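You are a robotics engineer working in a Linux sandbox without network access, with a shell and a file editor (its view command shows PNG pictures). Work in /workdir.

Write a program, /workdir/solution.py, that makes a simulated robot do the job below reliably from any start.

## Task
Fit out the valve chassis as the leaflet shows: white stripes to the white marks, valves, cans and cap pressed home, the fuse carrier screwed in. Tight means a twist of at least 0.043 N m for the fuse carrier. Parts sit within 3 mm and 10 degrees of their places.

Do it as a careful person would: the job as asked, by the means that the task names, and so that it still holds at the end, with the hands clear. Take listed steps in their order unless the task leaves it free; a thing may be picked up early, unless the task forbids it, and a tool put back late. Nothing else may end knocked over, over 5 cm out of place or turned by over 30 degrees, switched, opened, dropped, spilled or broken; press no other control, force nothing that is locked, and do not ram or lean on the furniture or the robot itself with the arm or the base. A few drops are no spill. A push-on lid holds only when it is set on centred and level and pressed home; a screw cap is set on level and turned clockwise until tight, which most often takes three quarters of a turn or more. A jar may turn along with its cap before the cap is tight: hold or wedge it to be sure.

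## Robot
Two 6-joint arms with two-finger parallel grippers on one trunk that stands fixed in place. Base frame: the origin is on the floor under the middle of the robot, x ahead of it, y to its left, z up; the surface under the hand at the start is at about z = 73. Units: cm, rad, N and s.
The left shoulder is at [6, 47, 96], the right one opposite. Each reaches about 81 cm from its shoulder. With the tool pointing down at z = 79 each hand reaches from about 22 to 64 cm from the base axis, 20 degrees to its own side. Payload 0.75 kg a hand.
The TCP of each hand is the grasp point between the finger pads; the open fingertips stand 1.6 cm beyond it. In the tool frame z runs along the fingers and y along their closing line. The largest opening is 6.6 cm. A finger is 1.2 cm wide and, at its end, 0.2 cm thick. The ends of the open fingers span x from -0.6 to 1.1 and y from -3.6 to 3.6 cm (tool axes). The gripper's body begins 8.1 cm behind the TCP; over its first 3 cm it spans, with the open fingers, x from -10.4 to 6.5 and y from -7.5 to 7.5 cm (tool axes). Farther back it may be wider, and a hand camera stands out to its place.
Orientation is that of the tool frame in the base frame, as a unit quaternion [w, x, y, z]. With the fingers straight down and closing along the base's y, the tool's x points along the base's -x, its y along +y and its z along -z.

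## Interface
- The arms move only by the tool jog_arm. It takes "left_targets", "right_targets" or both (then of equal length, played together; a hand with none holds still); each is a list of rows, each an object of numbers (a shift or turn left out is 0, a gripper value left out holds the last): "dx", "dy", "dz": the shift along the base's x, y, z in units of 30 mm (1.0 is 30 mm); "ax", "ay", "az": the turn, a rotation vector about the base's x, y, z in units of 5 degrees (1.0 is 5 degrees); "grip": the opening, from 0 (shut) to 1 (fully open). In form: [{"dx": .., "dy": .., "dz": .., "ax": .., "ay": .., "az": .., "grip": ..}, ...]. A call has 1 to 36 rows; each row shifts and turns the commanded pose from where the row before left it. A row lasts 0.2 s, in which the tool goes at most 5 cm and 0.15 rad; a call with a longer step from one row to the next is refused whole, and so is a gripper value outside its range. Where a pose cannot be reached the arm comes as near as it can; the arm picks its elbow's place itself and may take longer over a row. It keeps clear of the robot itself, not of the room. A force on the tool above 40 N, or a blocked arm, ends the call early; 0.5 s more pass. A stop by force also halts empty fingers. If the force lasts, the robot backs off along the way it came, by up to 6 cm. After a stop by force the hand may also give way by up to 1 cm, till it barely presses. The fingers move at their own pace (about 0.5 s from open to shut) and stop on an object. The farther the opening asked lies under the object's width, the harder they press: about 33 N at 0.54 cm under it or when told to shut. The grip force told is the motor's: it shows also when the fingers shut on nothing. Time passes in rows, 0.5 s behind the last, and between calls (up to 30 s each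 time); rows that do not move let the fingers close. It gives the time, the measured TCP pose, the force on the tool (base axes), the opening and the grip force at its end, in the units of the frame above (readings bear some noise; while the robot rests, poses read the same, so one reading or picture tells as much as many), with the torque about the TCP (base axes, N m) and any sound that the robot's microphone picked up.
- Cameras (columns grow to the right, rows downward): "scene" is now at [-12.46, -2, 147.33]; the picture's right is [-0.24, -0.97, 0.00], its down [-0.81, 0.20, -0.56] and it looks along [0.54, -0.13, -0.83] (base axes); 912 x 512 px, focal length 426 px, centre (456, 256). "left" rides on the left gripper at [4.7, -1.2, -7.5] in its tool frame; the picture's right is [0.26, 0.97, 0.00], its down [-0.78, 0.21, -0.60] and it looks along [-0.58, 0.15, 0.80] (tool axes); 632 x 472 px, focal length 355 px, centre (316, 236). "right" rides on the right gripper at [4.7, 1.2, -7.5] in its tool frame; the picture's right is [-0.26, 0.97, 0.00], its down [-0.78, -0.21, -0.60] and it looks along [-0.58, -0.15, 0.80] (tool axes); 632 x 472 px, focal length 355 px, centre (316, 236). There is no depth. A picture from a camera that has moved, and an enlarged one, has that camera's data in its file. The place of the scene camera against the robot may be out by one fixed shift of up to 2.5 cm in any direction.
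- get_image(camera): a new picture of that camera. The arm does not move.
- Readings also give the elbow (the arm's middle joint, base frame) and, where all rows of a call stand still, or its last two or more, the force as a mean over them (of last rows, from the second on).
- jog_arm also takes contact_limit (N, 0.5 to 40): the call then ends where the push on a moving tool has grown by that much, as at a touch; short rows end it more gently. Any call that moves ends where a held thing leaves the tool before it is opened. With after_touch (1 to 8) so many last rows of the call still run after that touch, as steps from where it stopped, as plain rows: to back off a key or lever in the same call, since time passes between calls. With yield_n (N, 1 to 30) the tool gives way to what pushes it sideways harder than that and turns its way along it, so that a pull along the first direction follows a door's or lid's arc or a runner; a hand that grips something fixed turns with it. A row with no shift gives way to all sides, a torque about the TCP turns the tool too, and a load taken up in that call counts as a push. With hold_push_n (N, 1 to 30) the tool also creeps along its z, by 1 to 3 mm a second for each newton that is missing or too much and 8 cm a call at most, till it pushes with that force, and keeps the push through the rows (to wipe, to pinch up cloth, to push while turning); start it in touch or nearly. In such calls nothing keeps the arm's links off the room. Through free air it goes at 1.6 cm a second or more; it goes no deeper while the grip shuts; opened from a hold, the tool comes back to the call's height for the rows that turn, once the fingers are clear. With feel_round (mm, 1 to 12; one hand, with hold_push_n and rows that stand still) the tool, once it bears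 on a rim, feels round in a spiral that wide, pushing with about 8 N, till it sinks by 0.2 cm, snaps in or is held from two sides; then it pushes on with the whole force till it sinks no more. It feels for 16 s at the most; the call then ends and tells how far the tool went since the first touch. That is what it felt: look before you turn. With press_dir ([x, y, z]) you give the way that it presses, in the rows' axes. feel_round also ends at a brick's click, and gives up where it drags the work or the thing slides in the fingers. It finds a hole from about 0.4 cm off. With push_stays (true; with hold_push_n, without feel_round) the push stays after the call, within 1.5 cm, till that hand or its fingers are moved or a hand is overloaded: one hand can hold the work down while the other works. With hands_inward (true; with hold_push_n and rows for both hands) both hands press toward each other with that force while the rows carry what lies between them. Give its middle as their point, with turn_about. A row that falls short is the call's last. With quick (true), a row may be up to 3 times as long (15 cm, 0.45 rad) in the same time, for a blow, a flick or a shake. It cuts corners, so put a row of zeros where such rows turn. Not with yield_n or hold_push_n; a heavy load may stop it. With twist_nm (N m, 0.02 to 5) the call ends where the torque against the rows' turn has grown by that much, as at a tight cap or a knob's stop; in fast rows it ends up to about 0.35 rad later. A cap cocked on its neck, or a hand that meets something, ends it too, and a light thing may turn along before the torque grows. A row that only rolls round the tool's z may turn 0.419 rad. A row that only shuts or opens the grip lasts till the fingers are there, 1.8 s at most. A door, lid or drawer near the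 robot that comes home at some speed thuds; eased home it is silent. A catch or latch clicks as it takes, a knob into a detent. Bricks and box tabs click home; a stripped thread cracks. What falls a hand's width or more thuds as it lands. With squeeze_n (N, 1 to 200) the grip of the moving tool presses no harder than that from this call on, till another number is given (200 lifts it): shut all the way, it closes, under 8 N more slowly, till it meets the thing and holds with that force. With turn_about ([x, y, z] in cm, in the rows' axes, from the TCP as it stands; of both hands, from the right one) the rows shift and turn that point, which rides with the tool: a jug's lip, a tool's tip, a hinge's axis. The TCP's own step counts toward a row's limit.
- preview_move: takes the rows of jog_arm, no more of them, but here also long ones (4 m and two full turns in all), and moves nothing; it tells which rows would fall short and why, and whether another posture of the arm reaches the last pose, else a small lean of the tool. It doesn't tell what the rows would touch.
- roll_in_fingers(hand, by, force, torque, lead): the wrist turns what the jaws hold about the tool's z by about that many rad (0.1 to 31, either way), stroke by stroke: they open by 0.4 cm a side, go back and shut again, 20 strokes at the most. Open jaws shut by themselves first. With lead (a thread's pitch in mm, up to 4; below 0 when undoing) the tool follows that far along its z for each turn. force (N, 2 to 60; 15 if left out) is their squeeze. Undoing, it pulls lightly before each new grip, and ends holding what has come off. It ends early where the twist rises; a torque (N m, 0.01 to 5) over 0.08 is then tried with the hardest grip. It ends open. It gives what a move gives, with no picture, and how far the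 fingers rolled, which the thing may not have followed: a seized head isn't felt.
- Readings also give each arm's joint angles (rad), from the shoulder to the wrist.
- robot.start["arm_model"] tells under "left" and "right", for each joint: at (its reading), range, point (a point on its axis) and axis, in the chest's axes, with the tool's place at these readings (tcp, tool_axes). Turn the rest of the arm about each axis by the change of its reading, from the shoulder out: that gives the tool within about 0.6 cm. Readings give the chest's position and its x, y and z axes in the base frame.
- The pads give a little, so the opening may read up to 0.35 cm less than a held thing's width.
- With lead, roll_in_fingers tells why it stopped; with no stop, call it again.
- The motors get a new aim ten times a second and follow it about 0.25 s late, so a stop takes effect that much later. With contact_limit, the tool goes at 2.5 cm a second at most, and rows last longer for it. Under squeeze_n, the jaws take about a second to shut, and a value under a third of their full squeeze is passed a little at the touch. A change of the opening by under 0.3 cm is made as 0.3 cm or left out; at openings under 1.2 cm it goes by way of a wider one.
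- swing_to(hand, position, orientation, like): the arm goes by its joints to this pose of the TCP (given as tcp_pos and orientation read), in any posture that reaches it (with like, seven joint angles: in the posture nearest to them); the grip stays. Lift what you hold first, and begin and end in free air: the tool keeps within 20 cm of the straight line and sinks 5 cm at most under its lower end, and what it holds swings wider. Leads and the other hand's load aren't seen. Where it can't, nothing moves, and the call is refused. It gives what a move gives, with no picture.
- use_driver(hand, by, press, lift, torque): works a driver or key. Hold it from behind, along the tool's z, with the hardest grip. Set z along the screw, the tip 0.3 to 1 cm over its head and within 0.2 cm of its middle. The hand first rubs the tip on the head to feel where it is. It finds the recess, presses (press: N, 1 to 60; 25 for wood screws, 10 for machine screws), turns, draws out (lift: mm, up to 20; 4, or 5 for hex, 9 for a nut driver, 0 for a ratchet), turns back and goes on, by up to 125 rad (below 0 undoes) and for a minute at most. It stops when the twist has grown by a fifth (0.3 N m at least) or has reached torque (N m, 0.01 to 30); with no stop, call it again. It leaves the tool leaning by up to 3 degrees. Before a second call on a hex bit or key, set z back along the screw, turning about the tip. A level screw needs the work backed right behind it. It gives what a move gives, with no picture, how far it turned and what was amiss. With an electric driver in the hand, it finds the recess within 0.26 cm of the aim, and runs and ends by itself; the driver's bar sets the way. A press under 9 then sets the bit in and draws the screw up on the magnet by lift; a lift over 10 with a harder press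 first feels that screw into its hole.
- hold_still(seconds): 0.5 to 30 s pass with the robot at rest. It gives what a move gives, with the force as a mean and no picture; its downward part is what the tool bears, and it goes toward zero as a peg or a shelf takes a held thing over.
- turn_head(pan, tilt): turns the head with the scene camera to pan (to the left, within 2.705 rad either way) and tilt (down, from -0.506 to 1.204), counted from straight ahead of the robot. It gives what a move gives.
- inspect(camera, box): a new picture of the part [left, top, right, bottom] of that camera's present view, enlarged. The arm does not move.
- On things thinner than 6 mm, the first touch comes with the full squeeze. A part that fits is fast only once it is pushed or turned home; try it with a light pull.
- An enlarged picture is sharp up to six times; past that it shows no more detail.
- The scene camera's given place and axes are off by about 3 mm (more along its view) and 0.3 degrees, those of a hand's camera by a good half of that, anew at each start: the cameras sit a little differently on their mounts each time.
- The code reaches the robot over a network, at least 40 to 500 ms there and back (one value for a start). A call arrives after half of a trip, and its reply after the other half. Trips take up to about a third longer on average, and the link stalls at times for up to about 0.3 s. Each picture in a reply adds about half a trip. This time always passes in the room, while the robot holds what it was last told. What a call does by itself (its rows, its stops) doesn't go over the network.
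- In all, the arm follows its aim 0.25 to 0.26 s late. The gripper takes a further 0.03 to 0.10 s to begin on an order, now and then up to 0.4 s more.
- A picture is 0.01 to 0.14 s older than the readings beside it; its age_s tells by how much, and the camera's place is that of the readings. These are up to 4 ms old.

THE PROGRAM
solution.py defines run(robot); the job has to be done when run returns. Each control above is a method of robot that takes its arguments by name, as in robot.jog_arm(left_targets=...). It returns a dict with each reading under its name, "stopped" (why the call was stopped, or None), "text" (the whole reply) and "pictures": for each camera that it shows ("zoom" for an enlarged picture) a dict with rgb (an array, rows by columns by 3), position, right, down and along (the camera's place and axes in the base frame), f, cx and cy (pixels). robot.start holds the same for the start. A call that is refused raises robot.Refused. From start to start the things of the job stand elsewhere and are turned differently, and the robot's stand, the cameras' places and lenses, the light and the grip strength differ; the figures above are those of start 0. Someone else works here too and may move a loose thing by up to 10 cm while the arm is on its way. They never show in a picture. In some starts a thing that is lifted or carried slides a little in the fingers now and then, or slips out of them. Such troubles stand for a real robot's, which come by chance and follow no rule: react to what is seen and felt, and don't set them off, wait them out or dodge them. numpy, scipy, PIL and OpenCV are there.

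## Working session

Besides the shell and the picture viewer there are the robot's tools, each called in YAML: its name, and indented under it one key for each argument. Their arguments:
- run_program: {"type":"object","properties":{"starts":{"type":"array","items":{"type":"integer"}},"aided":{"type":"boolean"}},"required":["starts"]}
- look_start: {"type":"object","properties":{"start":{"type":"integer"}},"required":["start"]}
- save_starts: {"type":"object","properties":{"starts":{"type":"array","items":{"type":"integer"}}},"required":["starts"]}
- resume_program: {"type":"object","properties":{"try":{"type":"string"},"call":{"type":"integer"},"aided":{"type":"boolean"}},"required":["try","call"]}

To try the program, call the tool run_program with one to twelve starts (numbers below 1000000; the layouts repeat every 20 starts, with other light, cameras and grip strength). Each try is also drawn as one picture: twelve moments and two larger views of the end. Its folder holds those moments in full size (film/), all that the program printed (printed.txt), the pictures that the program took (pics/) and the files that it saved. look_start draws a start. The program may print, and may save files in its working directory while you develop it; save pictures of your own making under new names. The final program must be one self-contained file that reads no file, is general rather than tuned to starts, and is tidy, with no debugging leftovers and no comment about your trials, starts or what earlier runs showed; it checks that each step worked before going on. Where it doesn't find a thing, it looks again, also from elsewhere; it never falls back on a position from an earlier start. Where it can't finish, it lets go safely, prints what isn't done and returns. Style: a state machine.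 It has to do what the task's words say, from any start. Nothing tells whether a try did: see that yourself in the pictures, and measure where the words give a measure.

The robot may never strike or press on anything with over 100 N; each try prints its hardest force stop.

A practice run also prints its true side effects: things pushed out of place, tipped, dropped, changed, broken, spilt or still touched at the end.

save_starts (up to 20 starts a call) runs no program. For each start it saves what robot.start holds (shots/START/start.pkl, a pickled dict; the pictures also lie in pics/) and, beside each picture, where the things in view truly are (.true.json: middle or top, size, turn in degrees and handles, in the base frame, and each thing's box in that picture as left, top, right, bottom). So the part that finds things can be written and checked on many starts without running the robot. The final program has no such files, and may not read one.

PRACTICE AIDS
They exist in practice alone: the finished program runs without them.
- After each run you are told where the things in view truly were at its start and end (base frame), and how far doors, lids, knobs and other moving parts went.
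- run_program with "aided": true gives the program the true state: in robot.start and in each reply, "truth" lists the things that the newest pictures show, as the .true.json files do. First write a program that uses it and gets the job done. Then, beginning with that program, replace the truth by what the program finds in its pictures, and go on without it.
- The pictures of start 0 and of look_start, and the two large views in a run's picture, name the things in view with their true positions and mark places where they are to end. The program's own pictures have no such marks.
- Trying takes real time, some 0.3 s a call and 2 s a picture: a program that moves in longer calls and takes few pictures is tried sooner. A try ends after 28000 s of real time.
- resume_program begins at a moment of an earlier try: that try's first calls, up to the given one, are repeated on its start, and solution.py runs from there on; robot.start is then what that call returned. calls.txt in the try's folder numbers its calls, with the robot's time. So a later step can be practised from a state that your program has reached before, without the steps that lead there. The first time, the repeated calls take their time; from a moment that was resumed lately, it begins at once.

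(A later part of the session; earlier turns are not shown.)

```bash
cd /workdir; cat src/70_world.py src/80_job.py | head -420
```

```text
# ---------------------------------------------------------------- where everything is

WORK_MIDDLE = np.array([50.0, 0.0, TABLE + 6])
WORK_HALF = np.array([22.0, 44.0, 6.0])
LEAFLET_LEAN = 0.49
SHOWS = 0.42  # share of its edges by which the scene camera confirms a part


class World:
    """All things, kept up to date from the cameras."""

    def __init__(self, robot):
        self.head = Head(robot)
        self.chassis = Thing("chassis", chassis_solids(), carrier=True)
        self.leaflet = Thing("leaflet", [block("white", (0, 0.3), (-21, 21), (0, 30))], carrier=True)
        self.stands = {side: Thing(side + " stand", stand_solids(STANDS[side]), carrier=True) for side in STANDS}
        self.parts = [Thing(name, KINDS[name].solids, upright(at), support=stand, stand=stand, slot=at)
                      for side, stand in self.stands.items() for name, *at in STANDS[side]]
        self.parts.append(Thing("white cap", KINDS["white cap"].solids))
        self.things = []  # those that have been found
        self.anchored = False  # the scene camera has been made to agree with the calibrated arms

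    def group(self, carrier):
        return [carrier] + [part for part in self.parts if part.support is carrier]

    def waiting_place(self, part):
        return apply(part.stand.pose, part.slot) if part.stand else part.slot

    def find(self, view, group, starts, spans, grain):
        """Searches for a group about each of the starts, and fits it at the best. Returns the share of edges met."""
        things = self.things + [thing for thing in group if thing not in self.things]
        results = []
        for start in starts:
            carry(group, start @ invert(group[0].pose))
            pivot = upright(start[:3, 3], yaw_of(start))
            results.append((search(view, group, things, pivot, spans, grain), group[0].pose))
        carry(group, max(results, key=lambda result: result[0])[1] @ invert(group[0].pose))
        turning = spans[5] > 0
        search(view, group, things, upright(group[0].place), [1.5, 1.5, 0, 0, 0, 0.15 * turning], 3.0)
        sigmas = [1, 1, 0.01, 0.001, 0.001, 0.1 if turning else 0.001]
        return fit([view], group, things, upright(group[0].place), sigmas)[0]

    def note_found(self, things):
        self.things += [thing for thing in things if thing not in self.things]

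    def forget(self, part):
        self.things = [thing for thing in self.things if thing is not part]

    def find_chassis(self, view, measured):
        """Finds the chassis. Until the scene camera is anchored, the camera is set right by it."""
        chassis, group = self.chassis, self.group(self.chassis)
        believed = chassis.pose
        starts = [upright([*WORK_MIDDLE[:2], TABLE + PLATE], yaw) for yaw in (-0.5, 0, 0.5)]
        share = self.find(view, group, starts, [14, 14, 0, 0, 0, 0.25], 5.0)
        things = self.things if chassis in self.things else group
        if not self.anchored:
            share = fit([view], group, things, chassis.pose, [2, 2, 2, 0.005, 0.005, 0.05], (6, 6, 4, 3, 2, 2))[0]
        if share < 0.45:
            carry(group, believed @ invert(chassis.pose))
            raise Trouble("the chassis was not found")
        if not self.anchored:
            level = believed if measured else upright([*chassis.place[:2], TABLE + PLATE], yaw_of(chassis.pose))
            change = level @ invert(chassis.pose)
            carry(group, change)
            self.head.correction, view.frame = change @ self.head.correction, change @ view.frame
            self.anchored = measured
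        self.note_found(group)

    def find_leaflet(self):
        """The leaflet matters only as an obstacle behind the chassis."""
        behind = self.chassis.pose @ pose(rot([0, LEAFLET_LEAN, 0]), [20, 0, -PLATE])
        if self.find(self.head.view(self.head.whole), [self.leaflet], [behind], [14, 14, 0, 0, 0, 0.25], 3.0) < 0.5:
            self.leaflet.pose = shifted(behind, -self.chassis.pose[:3, 0] * 8)
        self.note_found([self.leaflet])

    def find_stand(self, view, side):
        stand, sign = self.stands[side], 1 if side == "left" else -1
        starts = [upright([WORK_MIDDLE[0], sign * 27, TABLE], yaw) for yaw in (-0.8, 0, 0.8)]
        believed = stand.pose
        if self.find(view, self.group(stand), starts, [20, 15, 0, 0, 0, 0.4], 6.0) < 0.55:
            carry(self.group(stand), believed @ invert(stand.pose))
            raise Trouble("the %s was not found" % stand.name)
        self.note_found(self.group(stand))

    def standing_at(self, point):
        """The pose of a part that stands at a point, on a stand's board or on the table."""
        on_board = any(all(abs(apply(invert(stand.pose), point)[:2]) < BOARD[:2]) for stand in self.stands.values())
        return upright([*point[:2], TABLE + BOARD[2] * on_board])

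    def likely_places(self, view, part):
        """Where the view may show a loose part, the likeliest first: a small one by colour, a tall one by shape."""
        if part.small:
            size = 1.3 * part.height * view.focal / norm(view.ground(view.centre, TABLE) - view.frame[:3, 3])
            return [view.ground(pixel, TABLE + 0.6 * part.height)
                    for pixel in patches(view, part.solids[-1][0], self.things, size)]
        last, rated = self.waiting_place(part), []
        for x, y in itertools.product(np.linspace(-12, 12, 7), repeat=2):
            part.pose = self.standing_at(last + [x, y, 0])
            score = search(view, [part], self.things + [part], part.pose, [2, 2, 0, 0, 0, 0], 3.0)
            if all(norm((thing.place - part.place)[:2]) > 3 for thing in self.things if not thing.carrier):
                rated.append((score, tuple(part.place)))
        return [np.array(place) for score, place in sorted(rated, reverse=True)[:5] if score > 0.45]

    def find_loose(self, view, part):
        """Searches for a part that can stand by itself. True if the view shows it."""
        self.forget(part)
        for place in self.likely_places(view, part):
            share = self.find(view, [part], [self.standing_at(place)], [1.5, 1.5, 0, 0, 0, 0], 3.0)
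            if share > (0.35 if part.small else 0.55) and norm((part.place - place)[:2]) < 1.3:
                part.support, part.stand, part.slot = None, None, part.place
                self.note_found([part])
                return True
        return False

    def shows_at(self, part, frame):
        """The share of a part's edges that the scene camera finds about a pose. The part is left at that pose."""
        part.pose = frame
        view = self.head.zoom(apply(frame, UP * part.height / 2), 8.0)
        things = [thing for thing in self.things if thing is not part] + [part]
        search(view, [part], things, frame, [0.3, 0.3, 1.0, 0, 0, 0], 5.0)
        share = fit([view], [part], things, frame, [0.2, 0.2, 0.3, 0.02, 0.02, 0.001], (6, 4, 3, 3))[0]
        part.pose = frame
        return share

    def locate(self, part, seat):
        """Looks for a part that may be astray: on its seat, in its slot, and round about."""
        yaw = yaw_of(part.pose)
        places = [(self.chassis, seat)]
        if part.stand:
            places.append((part.stand, upright(self.waiting_place(part), yaw)))
        shares = [self.shows_at(part, frame) for _, frame in places]
        if max(shares) > SHOWS:
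            part.support, part.pose = places[int(np.argmax(shares))]
        elif not part.kind.cup:
            self.find_loose(self.head.zoom(WORK_MIDDLE, WORK_HALF), part)
            return
        else:
            part.support, part.pose = places[-1]  # the hand's camera has yet to confirm this
        part.spin_known = False
        self.note_found([part])

    def survey(self, pan, measured, in_use):
        """Finds all but the part in use with the scene camera. With measured, the hands have placed the chassis."""
        self.head.turn(pan)
        view = self.head.zoom(WORK_MIDDLE, WORK_HALF)
        self.find_chassis(view, measured)
        self.find_leaflet()
        for side in self.stands:
            self.find_stand(view, side)
        for part in self.parts:
            if part.support is None and part is not in_use:
                self.find_loose(view, part)

    def look_closely(self, view, part):
        """Measures a waiting part, and its stand, in a hand camera's view."""
        group = self.group(part.support) if part.support else [part]
        pivot, turning = upright(part.place), part.support is not None
        search(view, group, self.things, pivot, [1.2, 1.2, 0, 0, 0, 0.05 * turning], 4.0)
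        share = fit([view], group, self.things, pivot, [0.5, 0.5, 0.1, 0.003, 0.003, 0.03 if turning else 0.001])[0]
        for spans in (None, [1.5, 1.5, 0, 0, 0, 0]):
            if spans:
                search(view, [part], self.things, pivot, spans, 3.0)
            sigmas = [0.1, 0.1, 0.02, 0.004, 0.004, 0.001]
            own = fit([view], [part], self.things, upright(part.place), sigmas, (4, 3, 2))[0]
            if own > 0.5 or part.kind.cup:
                break
        if share < 0.4 or own < 0.35:
            raise Trouble("the %s is not where it was" % part.name)
        for other in group[turning:]:
            if other.kind.keyed and (other is part or not other.spin_known):
                read_stripe(view, other, self.things)

    def look_at_chassis(self, view, seat, held=None):
        """Measures the chassis about a seat in a hand camera's view."""
        chassis, group, pivot = self.chassis, self.group(self.chassis), upright(seat[:3, 3])
        believed = chassis.pose
        for spans in (None, [1.5, 1.5, 0.5, 0, 0, 0.08]):
            if spans:
                search(view, group, self.things, pivot, spans, 5.0, held)
            if fit([view], group, self.things, pivot, [0.3, 0.3, 0.15, 1e-4, 1e-4, 0.015], held=held)[0] > 0.6:
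                return
            carry(group, believed @ invert(chassis.pose))
        raise Trouble("the chassis is not where it was")

    def look_at_held(self, view, part, tool):
        """Measures how a part sits in the fingers: about as it was taken, or else after a slide."""
        believed, reaches = part.pose, (8, 6, 4, 3, 2, 2)
        pivot = part.pose @ upright(apply(invert(part.pose), tool[:3, 3]), heading_of(tool) - yaw_of(part.pose))
        share = fit([view], [part], self.things, pivot, [0.15, 0.15, 0.15, 0.012, 0.02, 0.001], reaches, part)[0]
        steady, part.pose = part.pose, believed
        if part.small:  # too little of it shows to tell how it leans
            spans, sigmas, margin = [0, 0.3, 0.6, 0, 0, 0], [0.1, 0.15, 0.3, 0.005, 0.005, 0.001], 0.25
        else:
            spans, sigmas, margin = [0.8, 0.3, 1.5, 0, 0.25, 0], [0.3, 0.15, 0.3, 0.012, 0.06, 0.001], 0.12
        search(view, [part], self.things, pivot, spans, 5.0, part)
        slid = fit([view], [part], self.things, pivot, sigmas, reaches, part)[0]
        if slid < share + margin:
            part.pose = steady
        if max(share, slid) < 0.3:
            part.pose = believed
            raise Trouble("the %s does not show in the fingers" % part.name)
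        if part.kind.keyed:
            read_stripe(view, part, self.things, part)


# ---------------------------------------------------------------- the job

# Calibration views of the chassis for the right arm: aim beside its middle, heading and tilt in degrees, distance.
VIEWS = [(0, -3, 25, 10, 29), (0, 0, 70, 15, 24), (-2, -5, 85, 10, 21), (0, 6, 50, 32, 24), (2, 2, 35, 35, 20),
         (0, -4, -15, 15, 24), (2, -5, 35, -5, 20)]
SEARCH_AIMS = [(42, 28), (60, 30), (58, 12), (38, 10)]  # places on the table at which the left hand's camera seeks
PANS = (0.0, 0.0, 0.25, -0.25, 0.0)  # of the head, try by try; after so many setbacks a step is given up
NUDGES = [(0, 0), (0, 0), (-0.15, 0), (0.15, 0), (0, 0.15), (0, -0.15), (-0.3, 0), (0.3, 0)]  # of the aim, try by try
TOUCH = 3.5  # newtons that show a touch
FIRMEST = 36.0  # newtons of the hardest press
STROKE = 2.4  # of the wrist, when it screws
SCREW_GRIP = 3.3  # height of the TCP above the fuse carrier's foot meanwhile
SNUG = 0.075  # N m of twist that end a stroke
TIGHT = 0.10  # N m at the wrist: the fuse carrier's 0.043, the wrist's own friction, and a margin


class Job:
    """A state machine: each state is a method that returns the next one."""

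    def __init__(self, robot):
        self.failures = Trouble, robot.Refused
        self.world = World(robot)
        self.arms = {side: Arm(robot, side) for side in ("right", "left")}
        self.eyes = {side: Eye(arm) for side, arm in self.arms.items()}
        self.parked = set()
        self.calibrated = False
        self.steps = list(STEPS)  # those not yet done
        self.fitted = {}  # the uppermost part at each place of the chassis
        self.unsure = []  # parts on the chassis that may not be fast
        self.setbacks = 0  # in the present step
        self.misses = 0  # of the present seat
        self.arm = self.part = self.grasp = None
        self.in_hand = None  # the held part's pose in the tool frame
        self.aim = None  # the tool's pose when the held part is home

    def run(self):
        state = self.survey
        while state:
            try:
                state = state()
            except self.failures as trouble:
                print("Setback: %s." % trouble)
                self.setbacks += 1
                state = self.recover if self.setbacks < len(PANS) else self.give_up

    # ------------------------------------------------------------ helpers

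    @property
    def seat(self):
        return self.world.chassis.pose @ upright([*self.steps[0][1], self.part.kind.seat])

    @property
    def held(self):
        return None if self.in_hand is None else self.part

    @property
    def screwing(self):
        return self.part.name == "fuse carrier"

    def jaws_fit(self):
        return abs(self.arm.opening - self.part.kind.width) < 0.35

    def travel(self, goal, opening=None, margin=1.5):
        things = [thing for thing in self.world.things if thing is not self.held]
        load = apply(self.in_hand, skin(self.part)) if self.held else None
        self.parked.discard(self.arm.side)
        self.arm.follow(route(self.arm, goal, things, load, margin), opening)

    def park(self, arm):
        if arm.side in self.parked:
            return
        goal = tool_pose([34, 42 * arm.sign, 98], 0, 0.17)
        if arm is self.arm:
            self.travel(goal, margin=2.5)
        arm.swing(goal)
        self.parked.add(arm.side)

    def park_both(self):
        for arm in self.arms.values():
            self.park(arm)

    def work_with(self, side):
        for other in self.arms.values():
            if other.side != side:
                self.park(other)
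        self.arm = self.arms[side]

    def look(self):
        view = self.eyes[self.arm.side].look()
        if self.held:
            self.part.pose = self.arm.tool @ self.in_hand
        return view

    def lower(self, goal, floor):
        """Goes down towards goal till the tool touches or is only floor above it. Returns its height above goal."""
        arm = self.arm
        for _ in range(50):
            height = arm.tool[2, 3] - goal[2, 3]
            if height < floor or arm.force[2] > TOUCH or arm.snapped:
                break
            in_between = 2.4 < height < self.part.kind.entry - 1
            arm.move(raised(goal, height - (0.7 if in_between else 0.25)), pace=0.5, rest=False)
        return height

    def bear_down(self, limit, give):
        """Pushes harder and harder, till it snaps, the force is at limit, or the tool has sunk by give."""
        arm, start = self.arm, self.arm.tool[2, 3]
        for _ in range(16):
            if arm.snapped or arm.force[2] > limit - 1.5 or start - arm.tool[2, 3] > give:
                break
            if not arm.push(min(arm.force[2] + 4.5, limit)):
                break

    def ease(self):
        """Takes the load off the tool."""
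        for _ in range(3):
            if norm(self.arm.force) > 5:
                self.arm.push(max(1.5, self.arm.force[2] - 18))

    def let_go(self, support, frame):
        """Opens the jaws; little by little on a part that is not fast, which a sudden release may flick away."""
        arm, width = self.arm, self.part.kind.width
        if not arm.snapped:
            for squeeze in (14, 6, 3, 1):
                arm.grip(0.0, squeeze_n=squeeze)
            arm.grip(width + 0.3)
        arm.grip(width + RELEASE_GAP, squeeze_n=200)
        self.part.support, self.part.pose, self.in_hand = support, frame, None

    def tighten(self):
        """Twists on in small steps. True once the wrist steadily bears the full twist."""
        twists = []
        for _ in range(14):
            self.arm.roll(0.04, still=2, squeeze_n=14)
            twists.append(-self.arm.torques[5])
            if len(twists) >= 3 and min(twists[-2:]) > 1.4 * TIGHT:
                return True
            if len(twists) >= 7 and np.median(twists[-5:]) > TIGHT:
                return True
        return False

    def clear_hand(self):
        """Raises the working hand out of the work, keeping hold of a part that is still in it."""
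        arm = self.arm
        if arm is None or arm.side in self.parked:
            return
        arm.send([arm.command] * 3)
        if self.held and not self.jaws_fit():
            self.in_hand = None
        if self.part and not self.held and arm.opening < self.part.kind.width + 0.5:
            arm.grip(self.part.kind.width + RELEASE_GAP, squeeze_n=200)
        arm.move(within_reach(arm, raised(arm.tool, np.clip(TABLE + 22 - arm.tool[2, 3], 1, 14))), pace=1.2)

    def put_back(self):
        """Sets a held part down where it waited."""
        if not self.held:
            return
        arm, pick = self.arm, self.grasp.pick
        down = shifted(pick, self.world.waiting_place(self.part) - (pick @ self.in_hand)[:3, 3])
        self.travel(within_reach(arm, raised(down, 2.6)))
        arm.settle(within_reach(arm, raised(down, 1.8)))
        arm.snapped = False
        self.lower(down, 0.0)
        self.let_go(self.part.stand, arm.tool @ self.in_hand)

    def next_step(self):
        self.fitted[self.steps.pop(0)[1]] = self.part
        self.part, self.setbacks = None, 0

    # ------------------------------------------------------------ states: finding things

    def survey(self):
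        """Finds everything with the scene camera, with the hands out of its way."""
        world, part = self.world, self.part
        self.park_both()
        if self.held:
            part.pose = self.arm.tool @ self.in_hand
        world.survey(PANS[self.setbacks], self.calibrated, part)
        if part and not self.held and part.support is not world.chassis:
            world.locate(part, self.seat)
        return self.choose if self.calibrated else self.calibrate

    def calibrate(self):
        """Looks at the chassis from several sides to learn how each arm's readings err."""
        world = self.world
        for eye in self.eyes.values():
            eye.sightings.clear()
        for side, eye in self.eyes.items():
            self.work_with(side)
            mirror = -eye.arm.sign
            for x, y, heading, tilt, distance in VIEWS:
                target = apply(world.chassis.pose, [x, y * mirror, 0])
                heading, tilt = math.radians(heading * mirror), math.radians(tilt)
                self.travel(viewpoint(eye.arm, target, heading, tilt, distance, TABLE + 16), OPENING, margin=2.5)
                doubt = (0.25, 0.12, 0.06)[min(len(eye.sightings), 2)]
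                if sight_chassis(eye, eye.look(), world.chassis, world.things, doubt):
                    if calibrate(list(self.eyes.values()), world.chassis) > 3:
                        raise Trouble("the views of the chassis do not agree")
            if len(eye.sightings) < 5:
                raise Trouble("the %s hand's camera did not make out the chassis" % side)
        self.calibrated, self.setbacks = True, 0
        return self.survey

    def choose(self):
        """Takes up the next step, with the nearest part of its sort."""
        if not self.steps:
            return self.review
        name, world = self.steps[0][0], self.world
        if self.part is None:
            waiting = [part for part in world.parts if part.name == name and part.support is not world.chassis]
            self.part = min(waiting, key=lambda part: part.place[0])
        self.work_with(self.part.kind.side)
        self.misses = 0
        if self.part not in world.things:
            return self.seek
```

```bash
cd /workdir; sed -n 215,420p src/80_job.py; sed -n 95,190p runs/035_start142/log.txt
```

```text
            return self.seek
        if self.part.support is world.chassis:
            return self.revisit
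        return self.bring if self.held else self.approach

    def seek(self):
        """Looks down on the table with the hand's camera for a loose part that the scene camera does not show."""
        arm = self.arm
        for x, y in SEARCH_AIMS:
            target = np.array([x, y * arm.sign, TABLE])
            self.travel(viewpoint(arm, target, bearing(arm, target), 0.1, 36, TABLE + 18), OPENING, margin=2.5)
            if self.world.find_loose(self.look(), self.part):
                return self.approach
        raise Trouble("the %s was not found" % self.part.name)

    # ------------------------------------------------------------ states: fetching a part

    def approach(self):
        """Looks at the part from close by, till its stripe is known and the hand is lined up to take it."""
        part, arm, world = self.part, self.arm, self.world
        front = yaw_of(part.pose)
        for swing in (0.0, 0.9, -0.9, 1.5, -1.5, 0.0):
            settled = part.spin_known or not part.kind.keyed
            self.grasp = plan_grasp(arm, part, self.seat, world.things, None if settled else front + swing)
            self.travel(within_reach(arm, backed_off(self.grasp.pick, STANDOFF)), part.kind.width + PICK_GAP)
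            before = part.pose
            world.look_closely(self.look(), part)
            change = difference(part.pose, before)
            if settled and norm(change[:3]) < 0.8 and abs(change[5]) < 0.2:
                correction = upright(part.place, change[5] * part.kind.keyed) @ pose(point=-before[:3, 3])
                self.grasp.pick = within_reach(arm, correction @ self.grasp.pick, 0.1)
                return self.take
        raise Trouble("the hand could not be lined up with the %s" % part.name)

    def take(self):
        part, arm, pick = self.part, self.arm, self.grasp.pick
        arm.move(within_reach(arm, backed_off(pick, 4.0)), pace=1.2)
        arm.move(backed_off(pick, 1.2), pace=0.8)
        arm.settle(pick, 0.1)
        arm.grip(0.0, squeeze_n=200)
        arm.send([arm.command])
        if not self.jaws_fit():
            raise Trouble("the jaws missed the %s" % part.name)
        self.in_hand, part.support = invert(arm.tool) @ part.pose, None
        arm.move(within_reach(arm, raised(arm.tool, 2.3)), pace=0.5)
        return self.bring

    def bring(self):
        seat = self.seat
        if not self.part.kind.keyed:
            seat = upright(seat[:3, 3], yaw_of(self.grasp.place @ self.in_hand))
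        self.aim = seat @ invert(self.in_hand)
        self.travel(within_reach(self.arm, raised(self.aim, self.part.kind.entry + 1.6)))
        return self.align

    # ------------------------------------------------------------ states: fitting it

    def align(self):
        """Measures the held part above its seat and works out where the tool has to go."""
        part, arm = self.part, self.arm
        for _ in range(4):
            if not self.jaws_fit():
                raise Trouble("the %s has left the fingers" % part.name)
            view = self.look()
            self.world.look_at_held(view, part, arm.tool)
            self.in_hand = invert(arm.tool) @ part.pose
            self.world.look_at_chassis(view, self.seat, part)
            seat = self.seat if part.kind.keyed else upright(self.seat[:3, 3], yaw_of(self.aim @ self.in_hand))
            before, self.aim = self.aim, seat @ invert(self.in_hand)
            change = difference(self.aim, before)
            if norm(change[:3]) < 0.6 and norm(change[3:]) < 0.1:
                return self.insert
            arm.move(within_reach(arm, raised(self.aim, part.kind.entry + 1.6)), pace=1.0)
        raise Trouble("the %s does not sit still in the fingers" % part.name)

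    def insert(self):
        """Lowers the part till it is all but home; where it lands on a rim, it is lifted and aimed anew."""
        arm, kind = self.arm, self.part.kind
        aim = shifted(self.aim, rot(UP * heading_of(self.aim)) @ [*NUDGES[self.misses], 0])
        aim = within_reach(arm, aim, 0.15, self.seat[:3, 3], kind.entry + 1.6)
        arm.snapped = False
        arm.move(raised(aim, kind.entry + 0.9), pace=0.6)
        arm.settle(raised(aim, kind.entry + 0.35))
        for _ in range(4):
            if self.lower(aim, -0.4 if self.screwing else -0.6) < 0.55 or self.screwing:
                break
            self.bear_down(10.0, 0.15)
        if arm.tool[2, 3] - aim[2, 3] < 0.55:
            return self.set_on_thread if self.screwing else self.push_home
        self.misses += 1
        if self.misses == len(NUDGES):
            raise Trouble("the %s does not go in" % self.part.name)
        arm.move(raised(aim, kind.entry + 1.6), pace=0.6)
        return self.align

    def push_home(self):
        self.bear_down(self.part.kind.hold, 0.4)
        self.ease()
        self.let_go(self.world.chassis, self.seat)
        return self.withdraw if self.arm.snapped else self.press_top

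    def press_top(self):
        """Presses on the part's top with the fingertips, where the grip could not pass on enough force."""
        arm, part, kind = self.arm, self.part, self.part.kind
        top = part.place + UP * (part.height - kind.press_below)
        tips = tool_pose(top, heading_of(self.aim), tilt_of(self.aim))
        tips = within_reach(arm, shifted(tips, -tips[:3, :3] @ [0.8, 0, 1.55]), 0.15, top, 1.4)
        arm.move(within_reach(arm, raised(arm.tool, tips[2, 3] + 1.6 - arm.tool[2, 3]), 0.15), pace=1.0)
        for _ in range(2):
            arm.move(raised(tips, 1.4), opening=kind.press_opening)
            arm.settle(raised(tips, 0.6), 0.1)
            self.lower(tips, -0.6)
            self.bear_down(FIRMEST, 0.6)
            self.ease()
            if arm.snapped:
                return self.withdraw
        raise Trouble("the %s did not snap home" % part.name)

    def set_on_thread(self):
        self.arm.move(self.arm.tool)
        self.let_go(self.world.chassis, self.seat)
        return self.screw

    def screw(self):
        """Turns the fuse carrier stroke by stroke with the wrist alone; the light grip slips before the thread does."""
        arm, kind = self.arm, self.part.kind
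        middle = tool_pose(self.seat[:3, 3] + UP * SCREW_GRIP, heading_of(self.aim), 0)
        start = within_reach(arm, middle) @ upright([0, 0, 0], -STROKE / 2)
        arm.move(start)
        for _ in range(12):
            error = difference(start, arm.tool)
            if norm(error[:2]) > 0.15 or abs(error[2]) > 0.3:
                arm.settle(start, 0.1)
            wrist = arm.command[5]
            arm.grip(0.0, squeeze_n=10)
            if not self.jaws_fit():
                self.part.support = None
                raise Trouble("the jaws missed the fuse carrier")
            tight = not arm.roll(STROKE, twist_nm=SNUG) and self.tighten()
            arm.grip(kind.width + RELEASE_GAP, squeeze_n=200)
            if tight:
                return self.withdraw
            arm.roll(wrist - arm.command[5])
        raise Trouble("the fuse carrier did not come tight")

    def withdraw(self):
        arm, part = self.arm, self.part
        self.next_step()
        rise = max(1.5, part.place[2] + part.height + 2.6 - arm.tool[2, 3])
        arm.move(within_reach(arm, raised(arm.tool, rise)), pace=1.2)
        if part.name == "fuse carrier":
            arm.swing(within_reach(arm, tool_pose(arm.tool[:3, 3] + UP * 3, heading_of(self.aim), 0.3)))
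        return self.choose

    # ------------------------------------------------------------ states: setbacks and the end

    def recover(self):
        self.clear_hand()
        return self.survey

    def revisit(self):
        """Comes back to a part that stands on its seat but is not yet fast."""
        arm, part = self.arm, self.part
        self.aim = plan_grasp(arm, part, self.seat, self.world.things).place
        above = raised(self.aim, max(3.0, part.height - part.kind.grips[0] + 3))
        self.travel(within_reach(arm, above), part.kind.width + RELEASE_GAP)
        self.world.look_at_chassis(self.look(), self.seat)
        arm.snapped = False
        return self.screw if self.screwing else self.press_top

    def give_up(self):
        """Leaves the present step. The job goes on only if its part at least stands on its seat."""
        if self.part is None or self.part.support is not self.world.chassis:
            return self.finish
        self.unsure.append(self.part)
        self.next_step()
        return self.recover

    def review(self):
        """Checks with the scene camera that the fitted parts are still on their seats."""
        self.park_both()
        self.world.survey(PANS[self.setbacks], True, None)
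        for part in self.fitted.values():
            if self.world.shows_at(part, part.pose) < SHOWS and part not in self.unsure:
                self.unsure.append(part)
        return self.finish

    def finish(self):
        """Sets down what is still held, gets the hands clear and tells how the job stands."""
        for action in (self.clear_hand, self.put_back, self.clear_hand, self.park_both):
            try:
                action()
            except self.failures as trouble:
                print("While ending: %s." % trouble)
        if self.steps:
            print("Not fitted: %s." % ", ".join(name for name, _ in self.steps))
        if self.unsure:
            print("Not seen to be fast: %s." % ", ".join(part.name for part in self.unsure))
        if not self.steps and not self.unsure:
            print("The chassis is fitted out.")
        return None


def run(robot):
    Job(robot).run()
   bear 0 [0.00 0.00 0.00] [2 -2 14] False
   lower 0 [1.13 -0.55 5.02] [2 -2 14]
   bear 0 [0.00 0.00 0.00] [2 -2 14] False
   lower 0 [1.13 -0.55 5.02] [2 -2 14]
   bear 0 [0.00 0.00 0.00] [2 -2 14] False
   lower 0 [1.13 -0.55 5.02] [2 -2 14]
   bear 0 [0.00 0.00 0.00] [2 -2 14] False
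align black valve #192 t=363 [56.58 6.64 86.60] F [3 -3 12] op 2.9
   held  [0.23, 0.4] moved [1.07 -0.49 1.18] [-1.8 -7.2 0.2] 
   chassis  [0.78] [-0.03 0.03 0.01] 0.0 
   held  [0.41, 0.69] moved [-0.28 0.21 1.42] [0.3 -2.3 0.3] 
   chassis  [0.73] [-0.00 -0.00 -0.00] -0.0 
   held  [0.68, 0.47] moved [0.02 0.02 0.11] [0.0 -0.4 0.1] 
   chassis  [0.74] [-0.01 0.01 -0.00] -0.0 
insert black valve #197 t=370 [57.22 7.06 86.07] F [4 0 15] op 2.9
   settle 4 [2.34 -0.19 5.28] [7 -2 24]
   lower 0 [2.34 -0.19 6.98] [7 -2 24]
   bear 0 [0.00 0.00 0.00] [7 -2 24] False
   lower 0 [2.34 -0.19 6.98] [7 -2 24]
   bear 0 [0.00 0.00 0.00] [7 -2 24] False
   lower 0 [2.34 -0.19 6.98] [7 -2 24]
   bear 0 [0.00 0.00 0.00] [7 -2 24] False
   lower 0 [2.34 -0.19 6.98] [7 -2 24]
   bear 0 [0.00 0.00 0.00] [7 -2 24] False
align black valve #203 t=390 [57.07 7.38 86.06] F [8 -3 19] op 2.9
   held  [0.69, 0.61] moved [0.00 0.00 0.03] [-0.0 -0.1 0.0] 
   chassis  [0.77] [0.02 -0.01 0.01] 0.0 
insert black valve #204 t=390 [57.06 7.34 86.05] F [8 -3 19] op 2.9
   settle 2 [0.05 0.03 0.15] [2 -2 2]
   lower 2 [0.08 0.05 1.83] [0 -0 7]
   bear 1 [-0.01 -0.02 -0.00] [-1 1 10] False
   lower 0 [0.07 0.03 1.82] [-1 1 10]
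   bear 0 [0.00 0.00 0.00] [-1 1 10] False
   lower 0 [0.07 0.03 1.82] [-1 1 10]
   bear 0 [0.00 0.00 0.00] [-1 1 10] False
   lower 0 [0.07 0.03 1.82] [-1 1 10]
   bear 0 [0.00 0.00 0.00] [-1 1 10] False
align black valve #211 t=404 [54.88 7.52 81.17] F [-4 1 -0] op 2.93
   held  [0.65, 0.57] moved [-0.03 0.01 -0.01] [0.0 0.2 -0.0] 
   chassis TROUBLE [0.4, 0.19] [-0.00 0.00 0.00] -0.0 
Setback: the chassis is not where it was.
recover black valve #212 t=404 [54.89 7.49 81.20] F [-4 1 -0] op 2.93
survey black valve #214 t=411 [54.74 7.53 95.24] F [1 -2 -0] op 2.93
   find chassis 0.96 [51.75 -3.16 76.42] -0
   find leaflet 0.61 [68.92 -7.36 73.00] 13
   find left stand 0.91 [50.47 18.97 73.00] -5
   find right stand 0.80 [49.82 -26.72 73.00] -1
   find white cap 0.76 [52.76 29.16 73.00] -0
align black valve #218 t=425 [55.29 6.97 82.04] F [-1 0 -1] op 2.9
   held  [0.68, 0.67] moved [0.03 -0.01 -0.04] [0.0 0.0 0.0] 
   chassis TROUBLE [0.54, 0.52] [0.00 0.00 0.00] 0.0 
Setback: the chassis is not where it was.
recover black valve #219 t=425 [55.32 6.93 82.04] F [-1 0 -1] op 2.9
survey black valve #221 t=431 [55.33 6.91 94.46] F [4 -3 0] op 2.9
   find chassis 0.95 [51.92 -2.98 76.42] -0
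   find leaflet 0.58 [69.12 -7.21 73.00] 13
   find left stand 0.87 [50.64 19.16 73.00] -5
   find right stand 0.83 [49.97 -26.57 73.00] -1
   find white cap 0.78 [52.94 29.36 73.00] 0
align black valve #227 t=448 [55.38 7.19 80.92] F [1 -0 -2] op 2.9
   held  [0.66, 0.53] moved [0.03 -0.00 0.06] [-0.1 -0.3 0.0] 
   chassis TROUBLE [0.42, 0.45] [0.00 0.00 -0.00] -0.0 
Setback: the chassis is not where it was.
recover black valve #228 t=448 [55.38 7.16 80.91] F [1 -0 -2] op 2.9
survey black valve #230 t=454 [55.26 7.33 94.60] F [2 -2 -0] op 2.9
   find chassis 0.96 [51.56 -3.29 76.42] -0
   find leaflet 0.68 [68.70 -7.57 73.00] 13
   find left stand 0.89 [50.27 18.81 73.00] -5
   find right stand 0.84 [49.64 -26.83 73.00] -1
   find white cap 0.76 [52.55 28.99 73.00] -0
align black valve #236 t=470 [55.29 6.93 82.47] F [-4 4 -0] op 2.9
   held  [0.64, 0.66] moved [-0.02 0.00 -0.09] [0.1 0.2 -0.0] 
   chassis TROUBLE [0.3, 0.46] [-0.00 0.00 0.00] -0.0 
Setback: the chassis is not where it was.
recover black valve #237 t=470 [55.32 6.92 82.51] F [-4 4 -0] op 2.9
survey black valve #239 t=476 [55.35 7.00 95.22] F [0 -2 -0] op 2.9
   find chassis 0.93 [51.77 -3.16 76.42] -0
   find leaflet 0.63 [68.91 -7.37 73.00] 13
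   find left stand 0.89 [50.49 18.97 73.00] -5
   find right stand 0.81 [49.84 -26.72 73.00] -1
   find white cap 0.76 [52.78 29.17 73.00] -0
align black valve #245 t=493 [55.24 7.02 81.95] F [-4 3 -1] op 2.9
   held  [0.64, 0.64] moved [0.00 -0.01 -0.05] [-0.0 0.1 -0.0] 
   chassis TROUBLE [0.53, 0.52] [-0.00 0.00 0.00] -0.0 
Setback: the chassis is not where it was.
give_up black valve #246 t=493 [55.26 6.96 82.00] F [-4 3 -1] op 2.9
finish black valve #246 t=493 [55.26 6.96 82.00] F [-4 3 -1] op 2.9
put_back black valve #248 t=499 [55.19 7.00 94.17] F [4 -2 1] op 2.9
   settle 4 [0.21 -0.12 0.57] [-1 -1 6]
   lower 0 [0.21 -0.12 2.37] [-1 -1 6]
   let_go [0.22 0.15 0.04] F was [-1 -1 6] 
Not fitted: black valve, white cap, red valve, red valve, red valve, can, can, can, brown valve.
right 7 [0.01 -0.32 0.53 -0.38 1.31 -3.07] [-0.23 -0.12 0.21] [-4 -49 -14 -2 1 -1 3 -7 1 2 6 5]
left 7 [0.04 -0.11 0.25 -0.09 0.80 1.66] [0.03 0.02 -0.35] [-6 -36 -20 -7 -8 -3 2 6 4 2 6 5]
cal [0.3 0.4 0.5 0.5 0.5 0.7 0.7 0.6 0.6 0.6 0.6 0.6 0.6 0.6]
END 9 left; chassis [51.77 -3.16 76.42] calls 263 t 526.4 cpu 53
```

View /workdir/runs/035_start142/film.png

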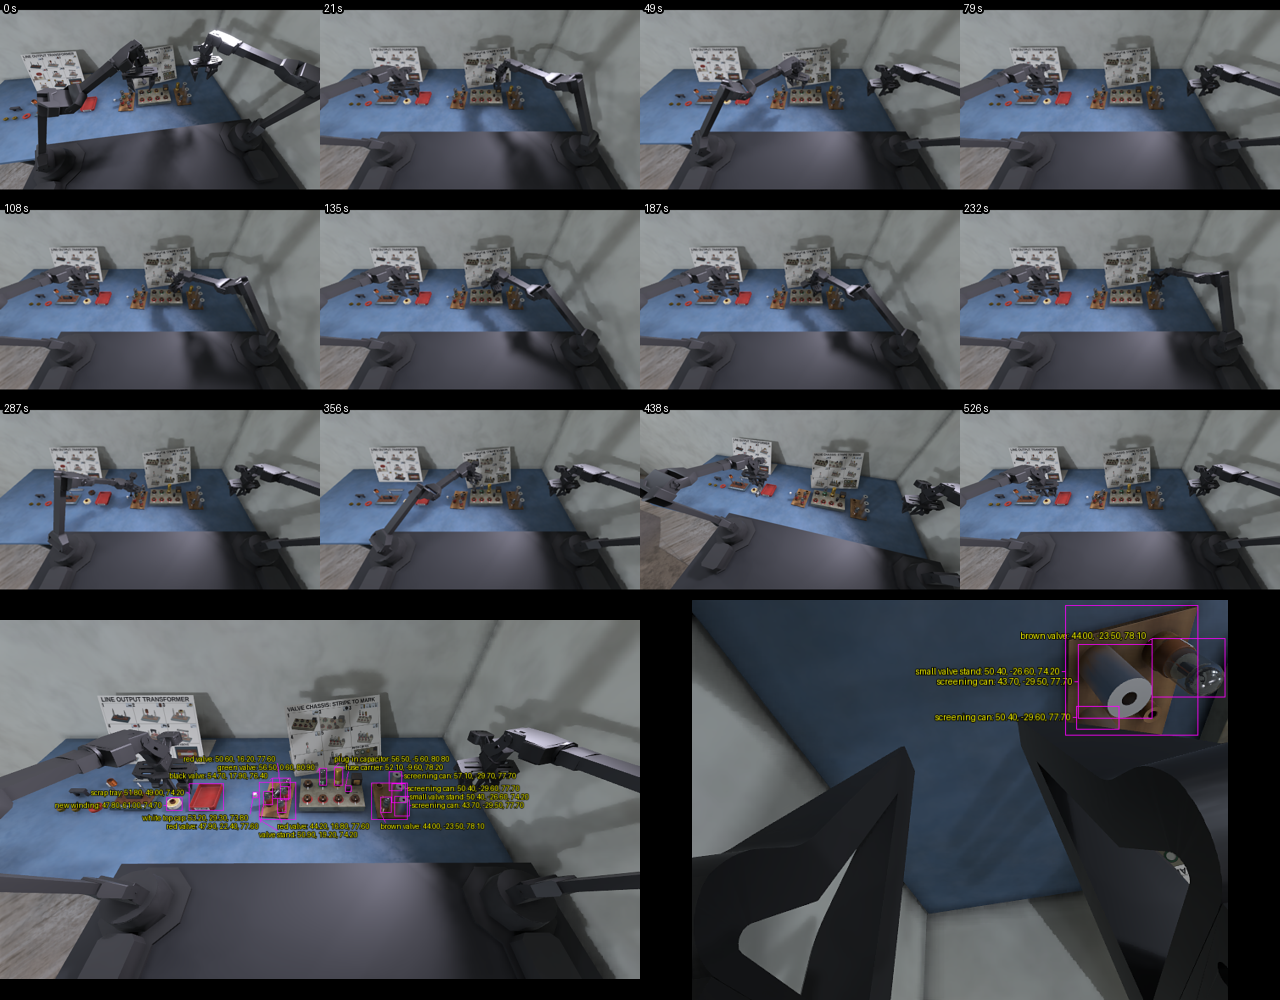

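```bash
cd /workdir; sed -n 74,96p runs/035_start142/log.txt; sed -n 165,215p runs/035_start142/calls.txt | cut -c1-220; ls runs/035_start142/pics | tail -50
```

```text
insert green valve #153 t=295 [55.83 0.31 85.09] F [2 -2 -1] op 2.81
   settle 2 [-0.05 0.03 0.14] [-0 0 -0]
   lower 6 [0.10 -0.08 0.15] [-4 4 6]
push_home green valve #162 t=309 [56.20 0.37 82.41] F [-4 4 6] op 2.78
    ! 167 jog_arm  heard: snap
   bear 5 [-0.10 0.15 -0.21] [0 -0 28] True
   let_go [-0.16 -0.41 0.13] F was [-3 4 -4] 
withdraw green valve #171 t=321 [55.89 0.16 82.36] F [-2 3 -1] op 3.79
approach black valve #172 t=324 [55.67 0.10 87.35] F [2 -2 -1] op 3.79
   plan 0.85 grip 6.6 h-42 t25 h-23 t25
   close  [0.87, 0.78] moved [0.06 -0.01 -0.03] [0.1 0.0 0.0] 
take black valve #174 t=327 [54.13 17.87 87.45] F [1 -0 -0] op 4.49
   settle 3 [-0.06 -0.02 -0.08] [-1 -0 -0]
align black valve #183 t=345 [55.92 6.10 86.79] F [2 -2 6] op 2.9
   held  [0.23, 0.37] moved [1.15 -0.53 1.71] [-5.6 -13.3 0.1] 
   chassis  [0.79] [-0.04 0.06 0.01] 0.1 
   held  [0.27, 0.35] moved [0.03 0.01 0.03] [0.1 -0.5 0.0] 
   chassis  [0.78] [0.07 -0.08 0.01] -0.0 
insert black valve #186 t=347 [56.51 6.27 86.68] F [4 -3 12] op 2.9
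   settle 4 [1.13 -0.55 3.32] [2 -2 14]
   lower 0 [1.13 -0.55 5.02] [2 -2 14]
   bear 0 [0.00 0.00 0.00] [2 -2 14] False
   lower 0 [1.13 -0.55 5.02] [2 -2 14]
165 313.1 s jog_arm
166 314.5 s jog_arm
167 315.9 s jog_arm
168 317.3 s jog_arm
169 318.7 s jog_arm
170 320.1 s jog_arm
171 321.1 s jog_arm
172 323.5 s jog_arm
173 327.1 s jog_arm
174 327.2 s get_image
175 329.5 s jog_arm
176 331.9 s jog_arm
177 333.9 s jog_arm
178 335.5 s jog_arm
179 337.1 s jog_arm
180 338.5 s jog_arm
181 339.3 s jog_arm
182 341.9 s jog_arm
183 344.7 s jog_arm
184 344.8 s get_image
185 347.3 s jog_arm
186 347.4 s get_image
187 350.7 s jog_arm
188 353.3 s jog_arm
189 355.9 s jog_arm
190 358.5 s jog_arm
191 361.1 s jog_arm
192 363.4 s jog_arm
193 363.5 s get_image
194 366.4 s jog_arm
195 366.5 s get_image
196 369.8 s jog_arm
197 369.9 s get_image
198 373.9 s jog_arm
199 377.3 s jog_arm
200 380.7 s jog_arm
201 384.1 s jog_arm
202 387.5 s jog_arm
203 390.5 s jog_arm
204 390.6 s get_image
205 395.2 s jog_arm
206 396.8 s jog_arm
207 398.4 s jog_arm
208 399.8 s jog_arm
209 401.1 s jog_arm
210 402.5 s jog_arm
211 404.3 s jog_arm
212 404.4 s get_image
213 406.7 s jog_arm
214 410.6 s jog_arm
215 415.4 s jog_arm
063_right.json
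063_right.png
136_right.json
136_right.png
148_right.json
148_right.png
174_left.json
174_left.png
176_left.json
176_left.png
185_left.json
185_left.png
208_left.json
208_left.png
219_left.json
219_left.png
221_left.json
221_left.png
229_left.json
229_left.png
231_left.json
231_left.png
233_left.json
233_left.png
241_left.json
241_left.png
250_left.json
250_left.png
255_zoom.json
255_zoom.png
258_left.json
258_left.png
264_scene.json
264_scene.png
265_zoom.json
265_zoom.png
267_left.json
267_left.png
273_scene.json
273_scene.png
274_zoom.json
274_zoom.png
276_left.json
276_left.png
282_scene.json
282_scene.png
283_zoom.json
283_zoom.png
285_left.json
285_left.png
```

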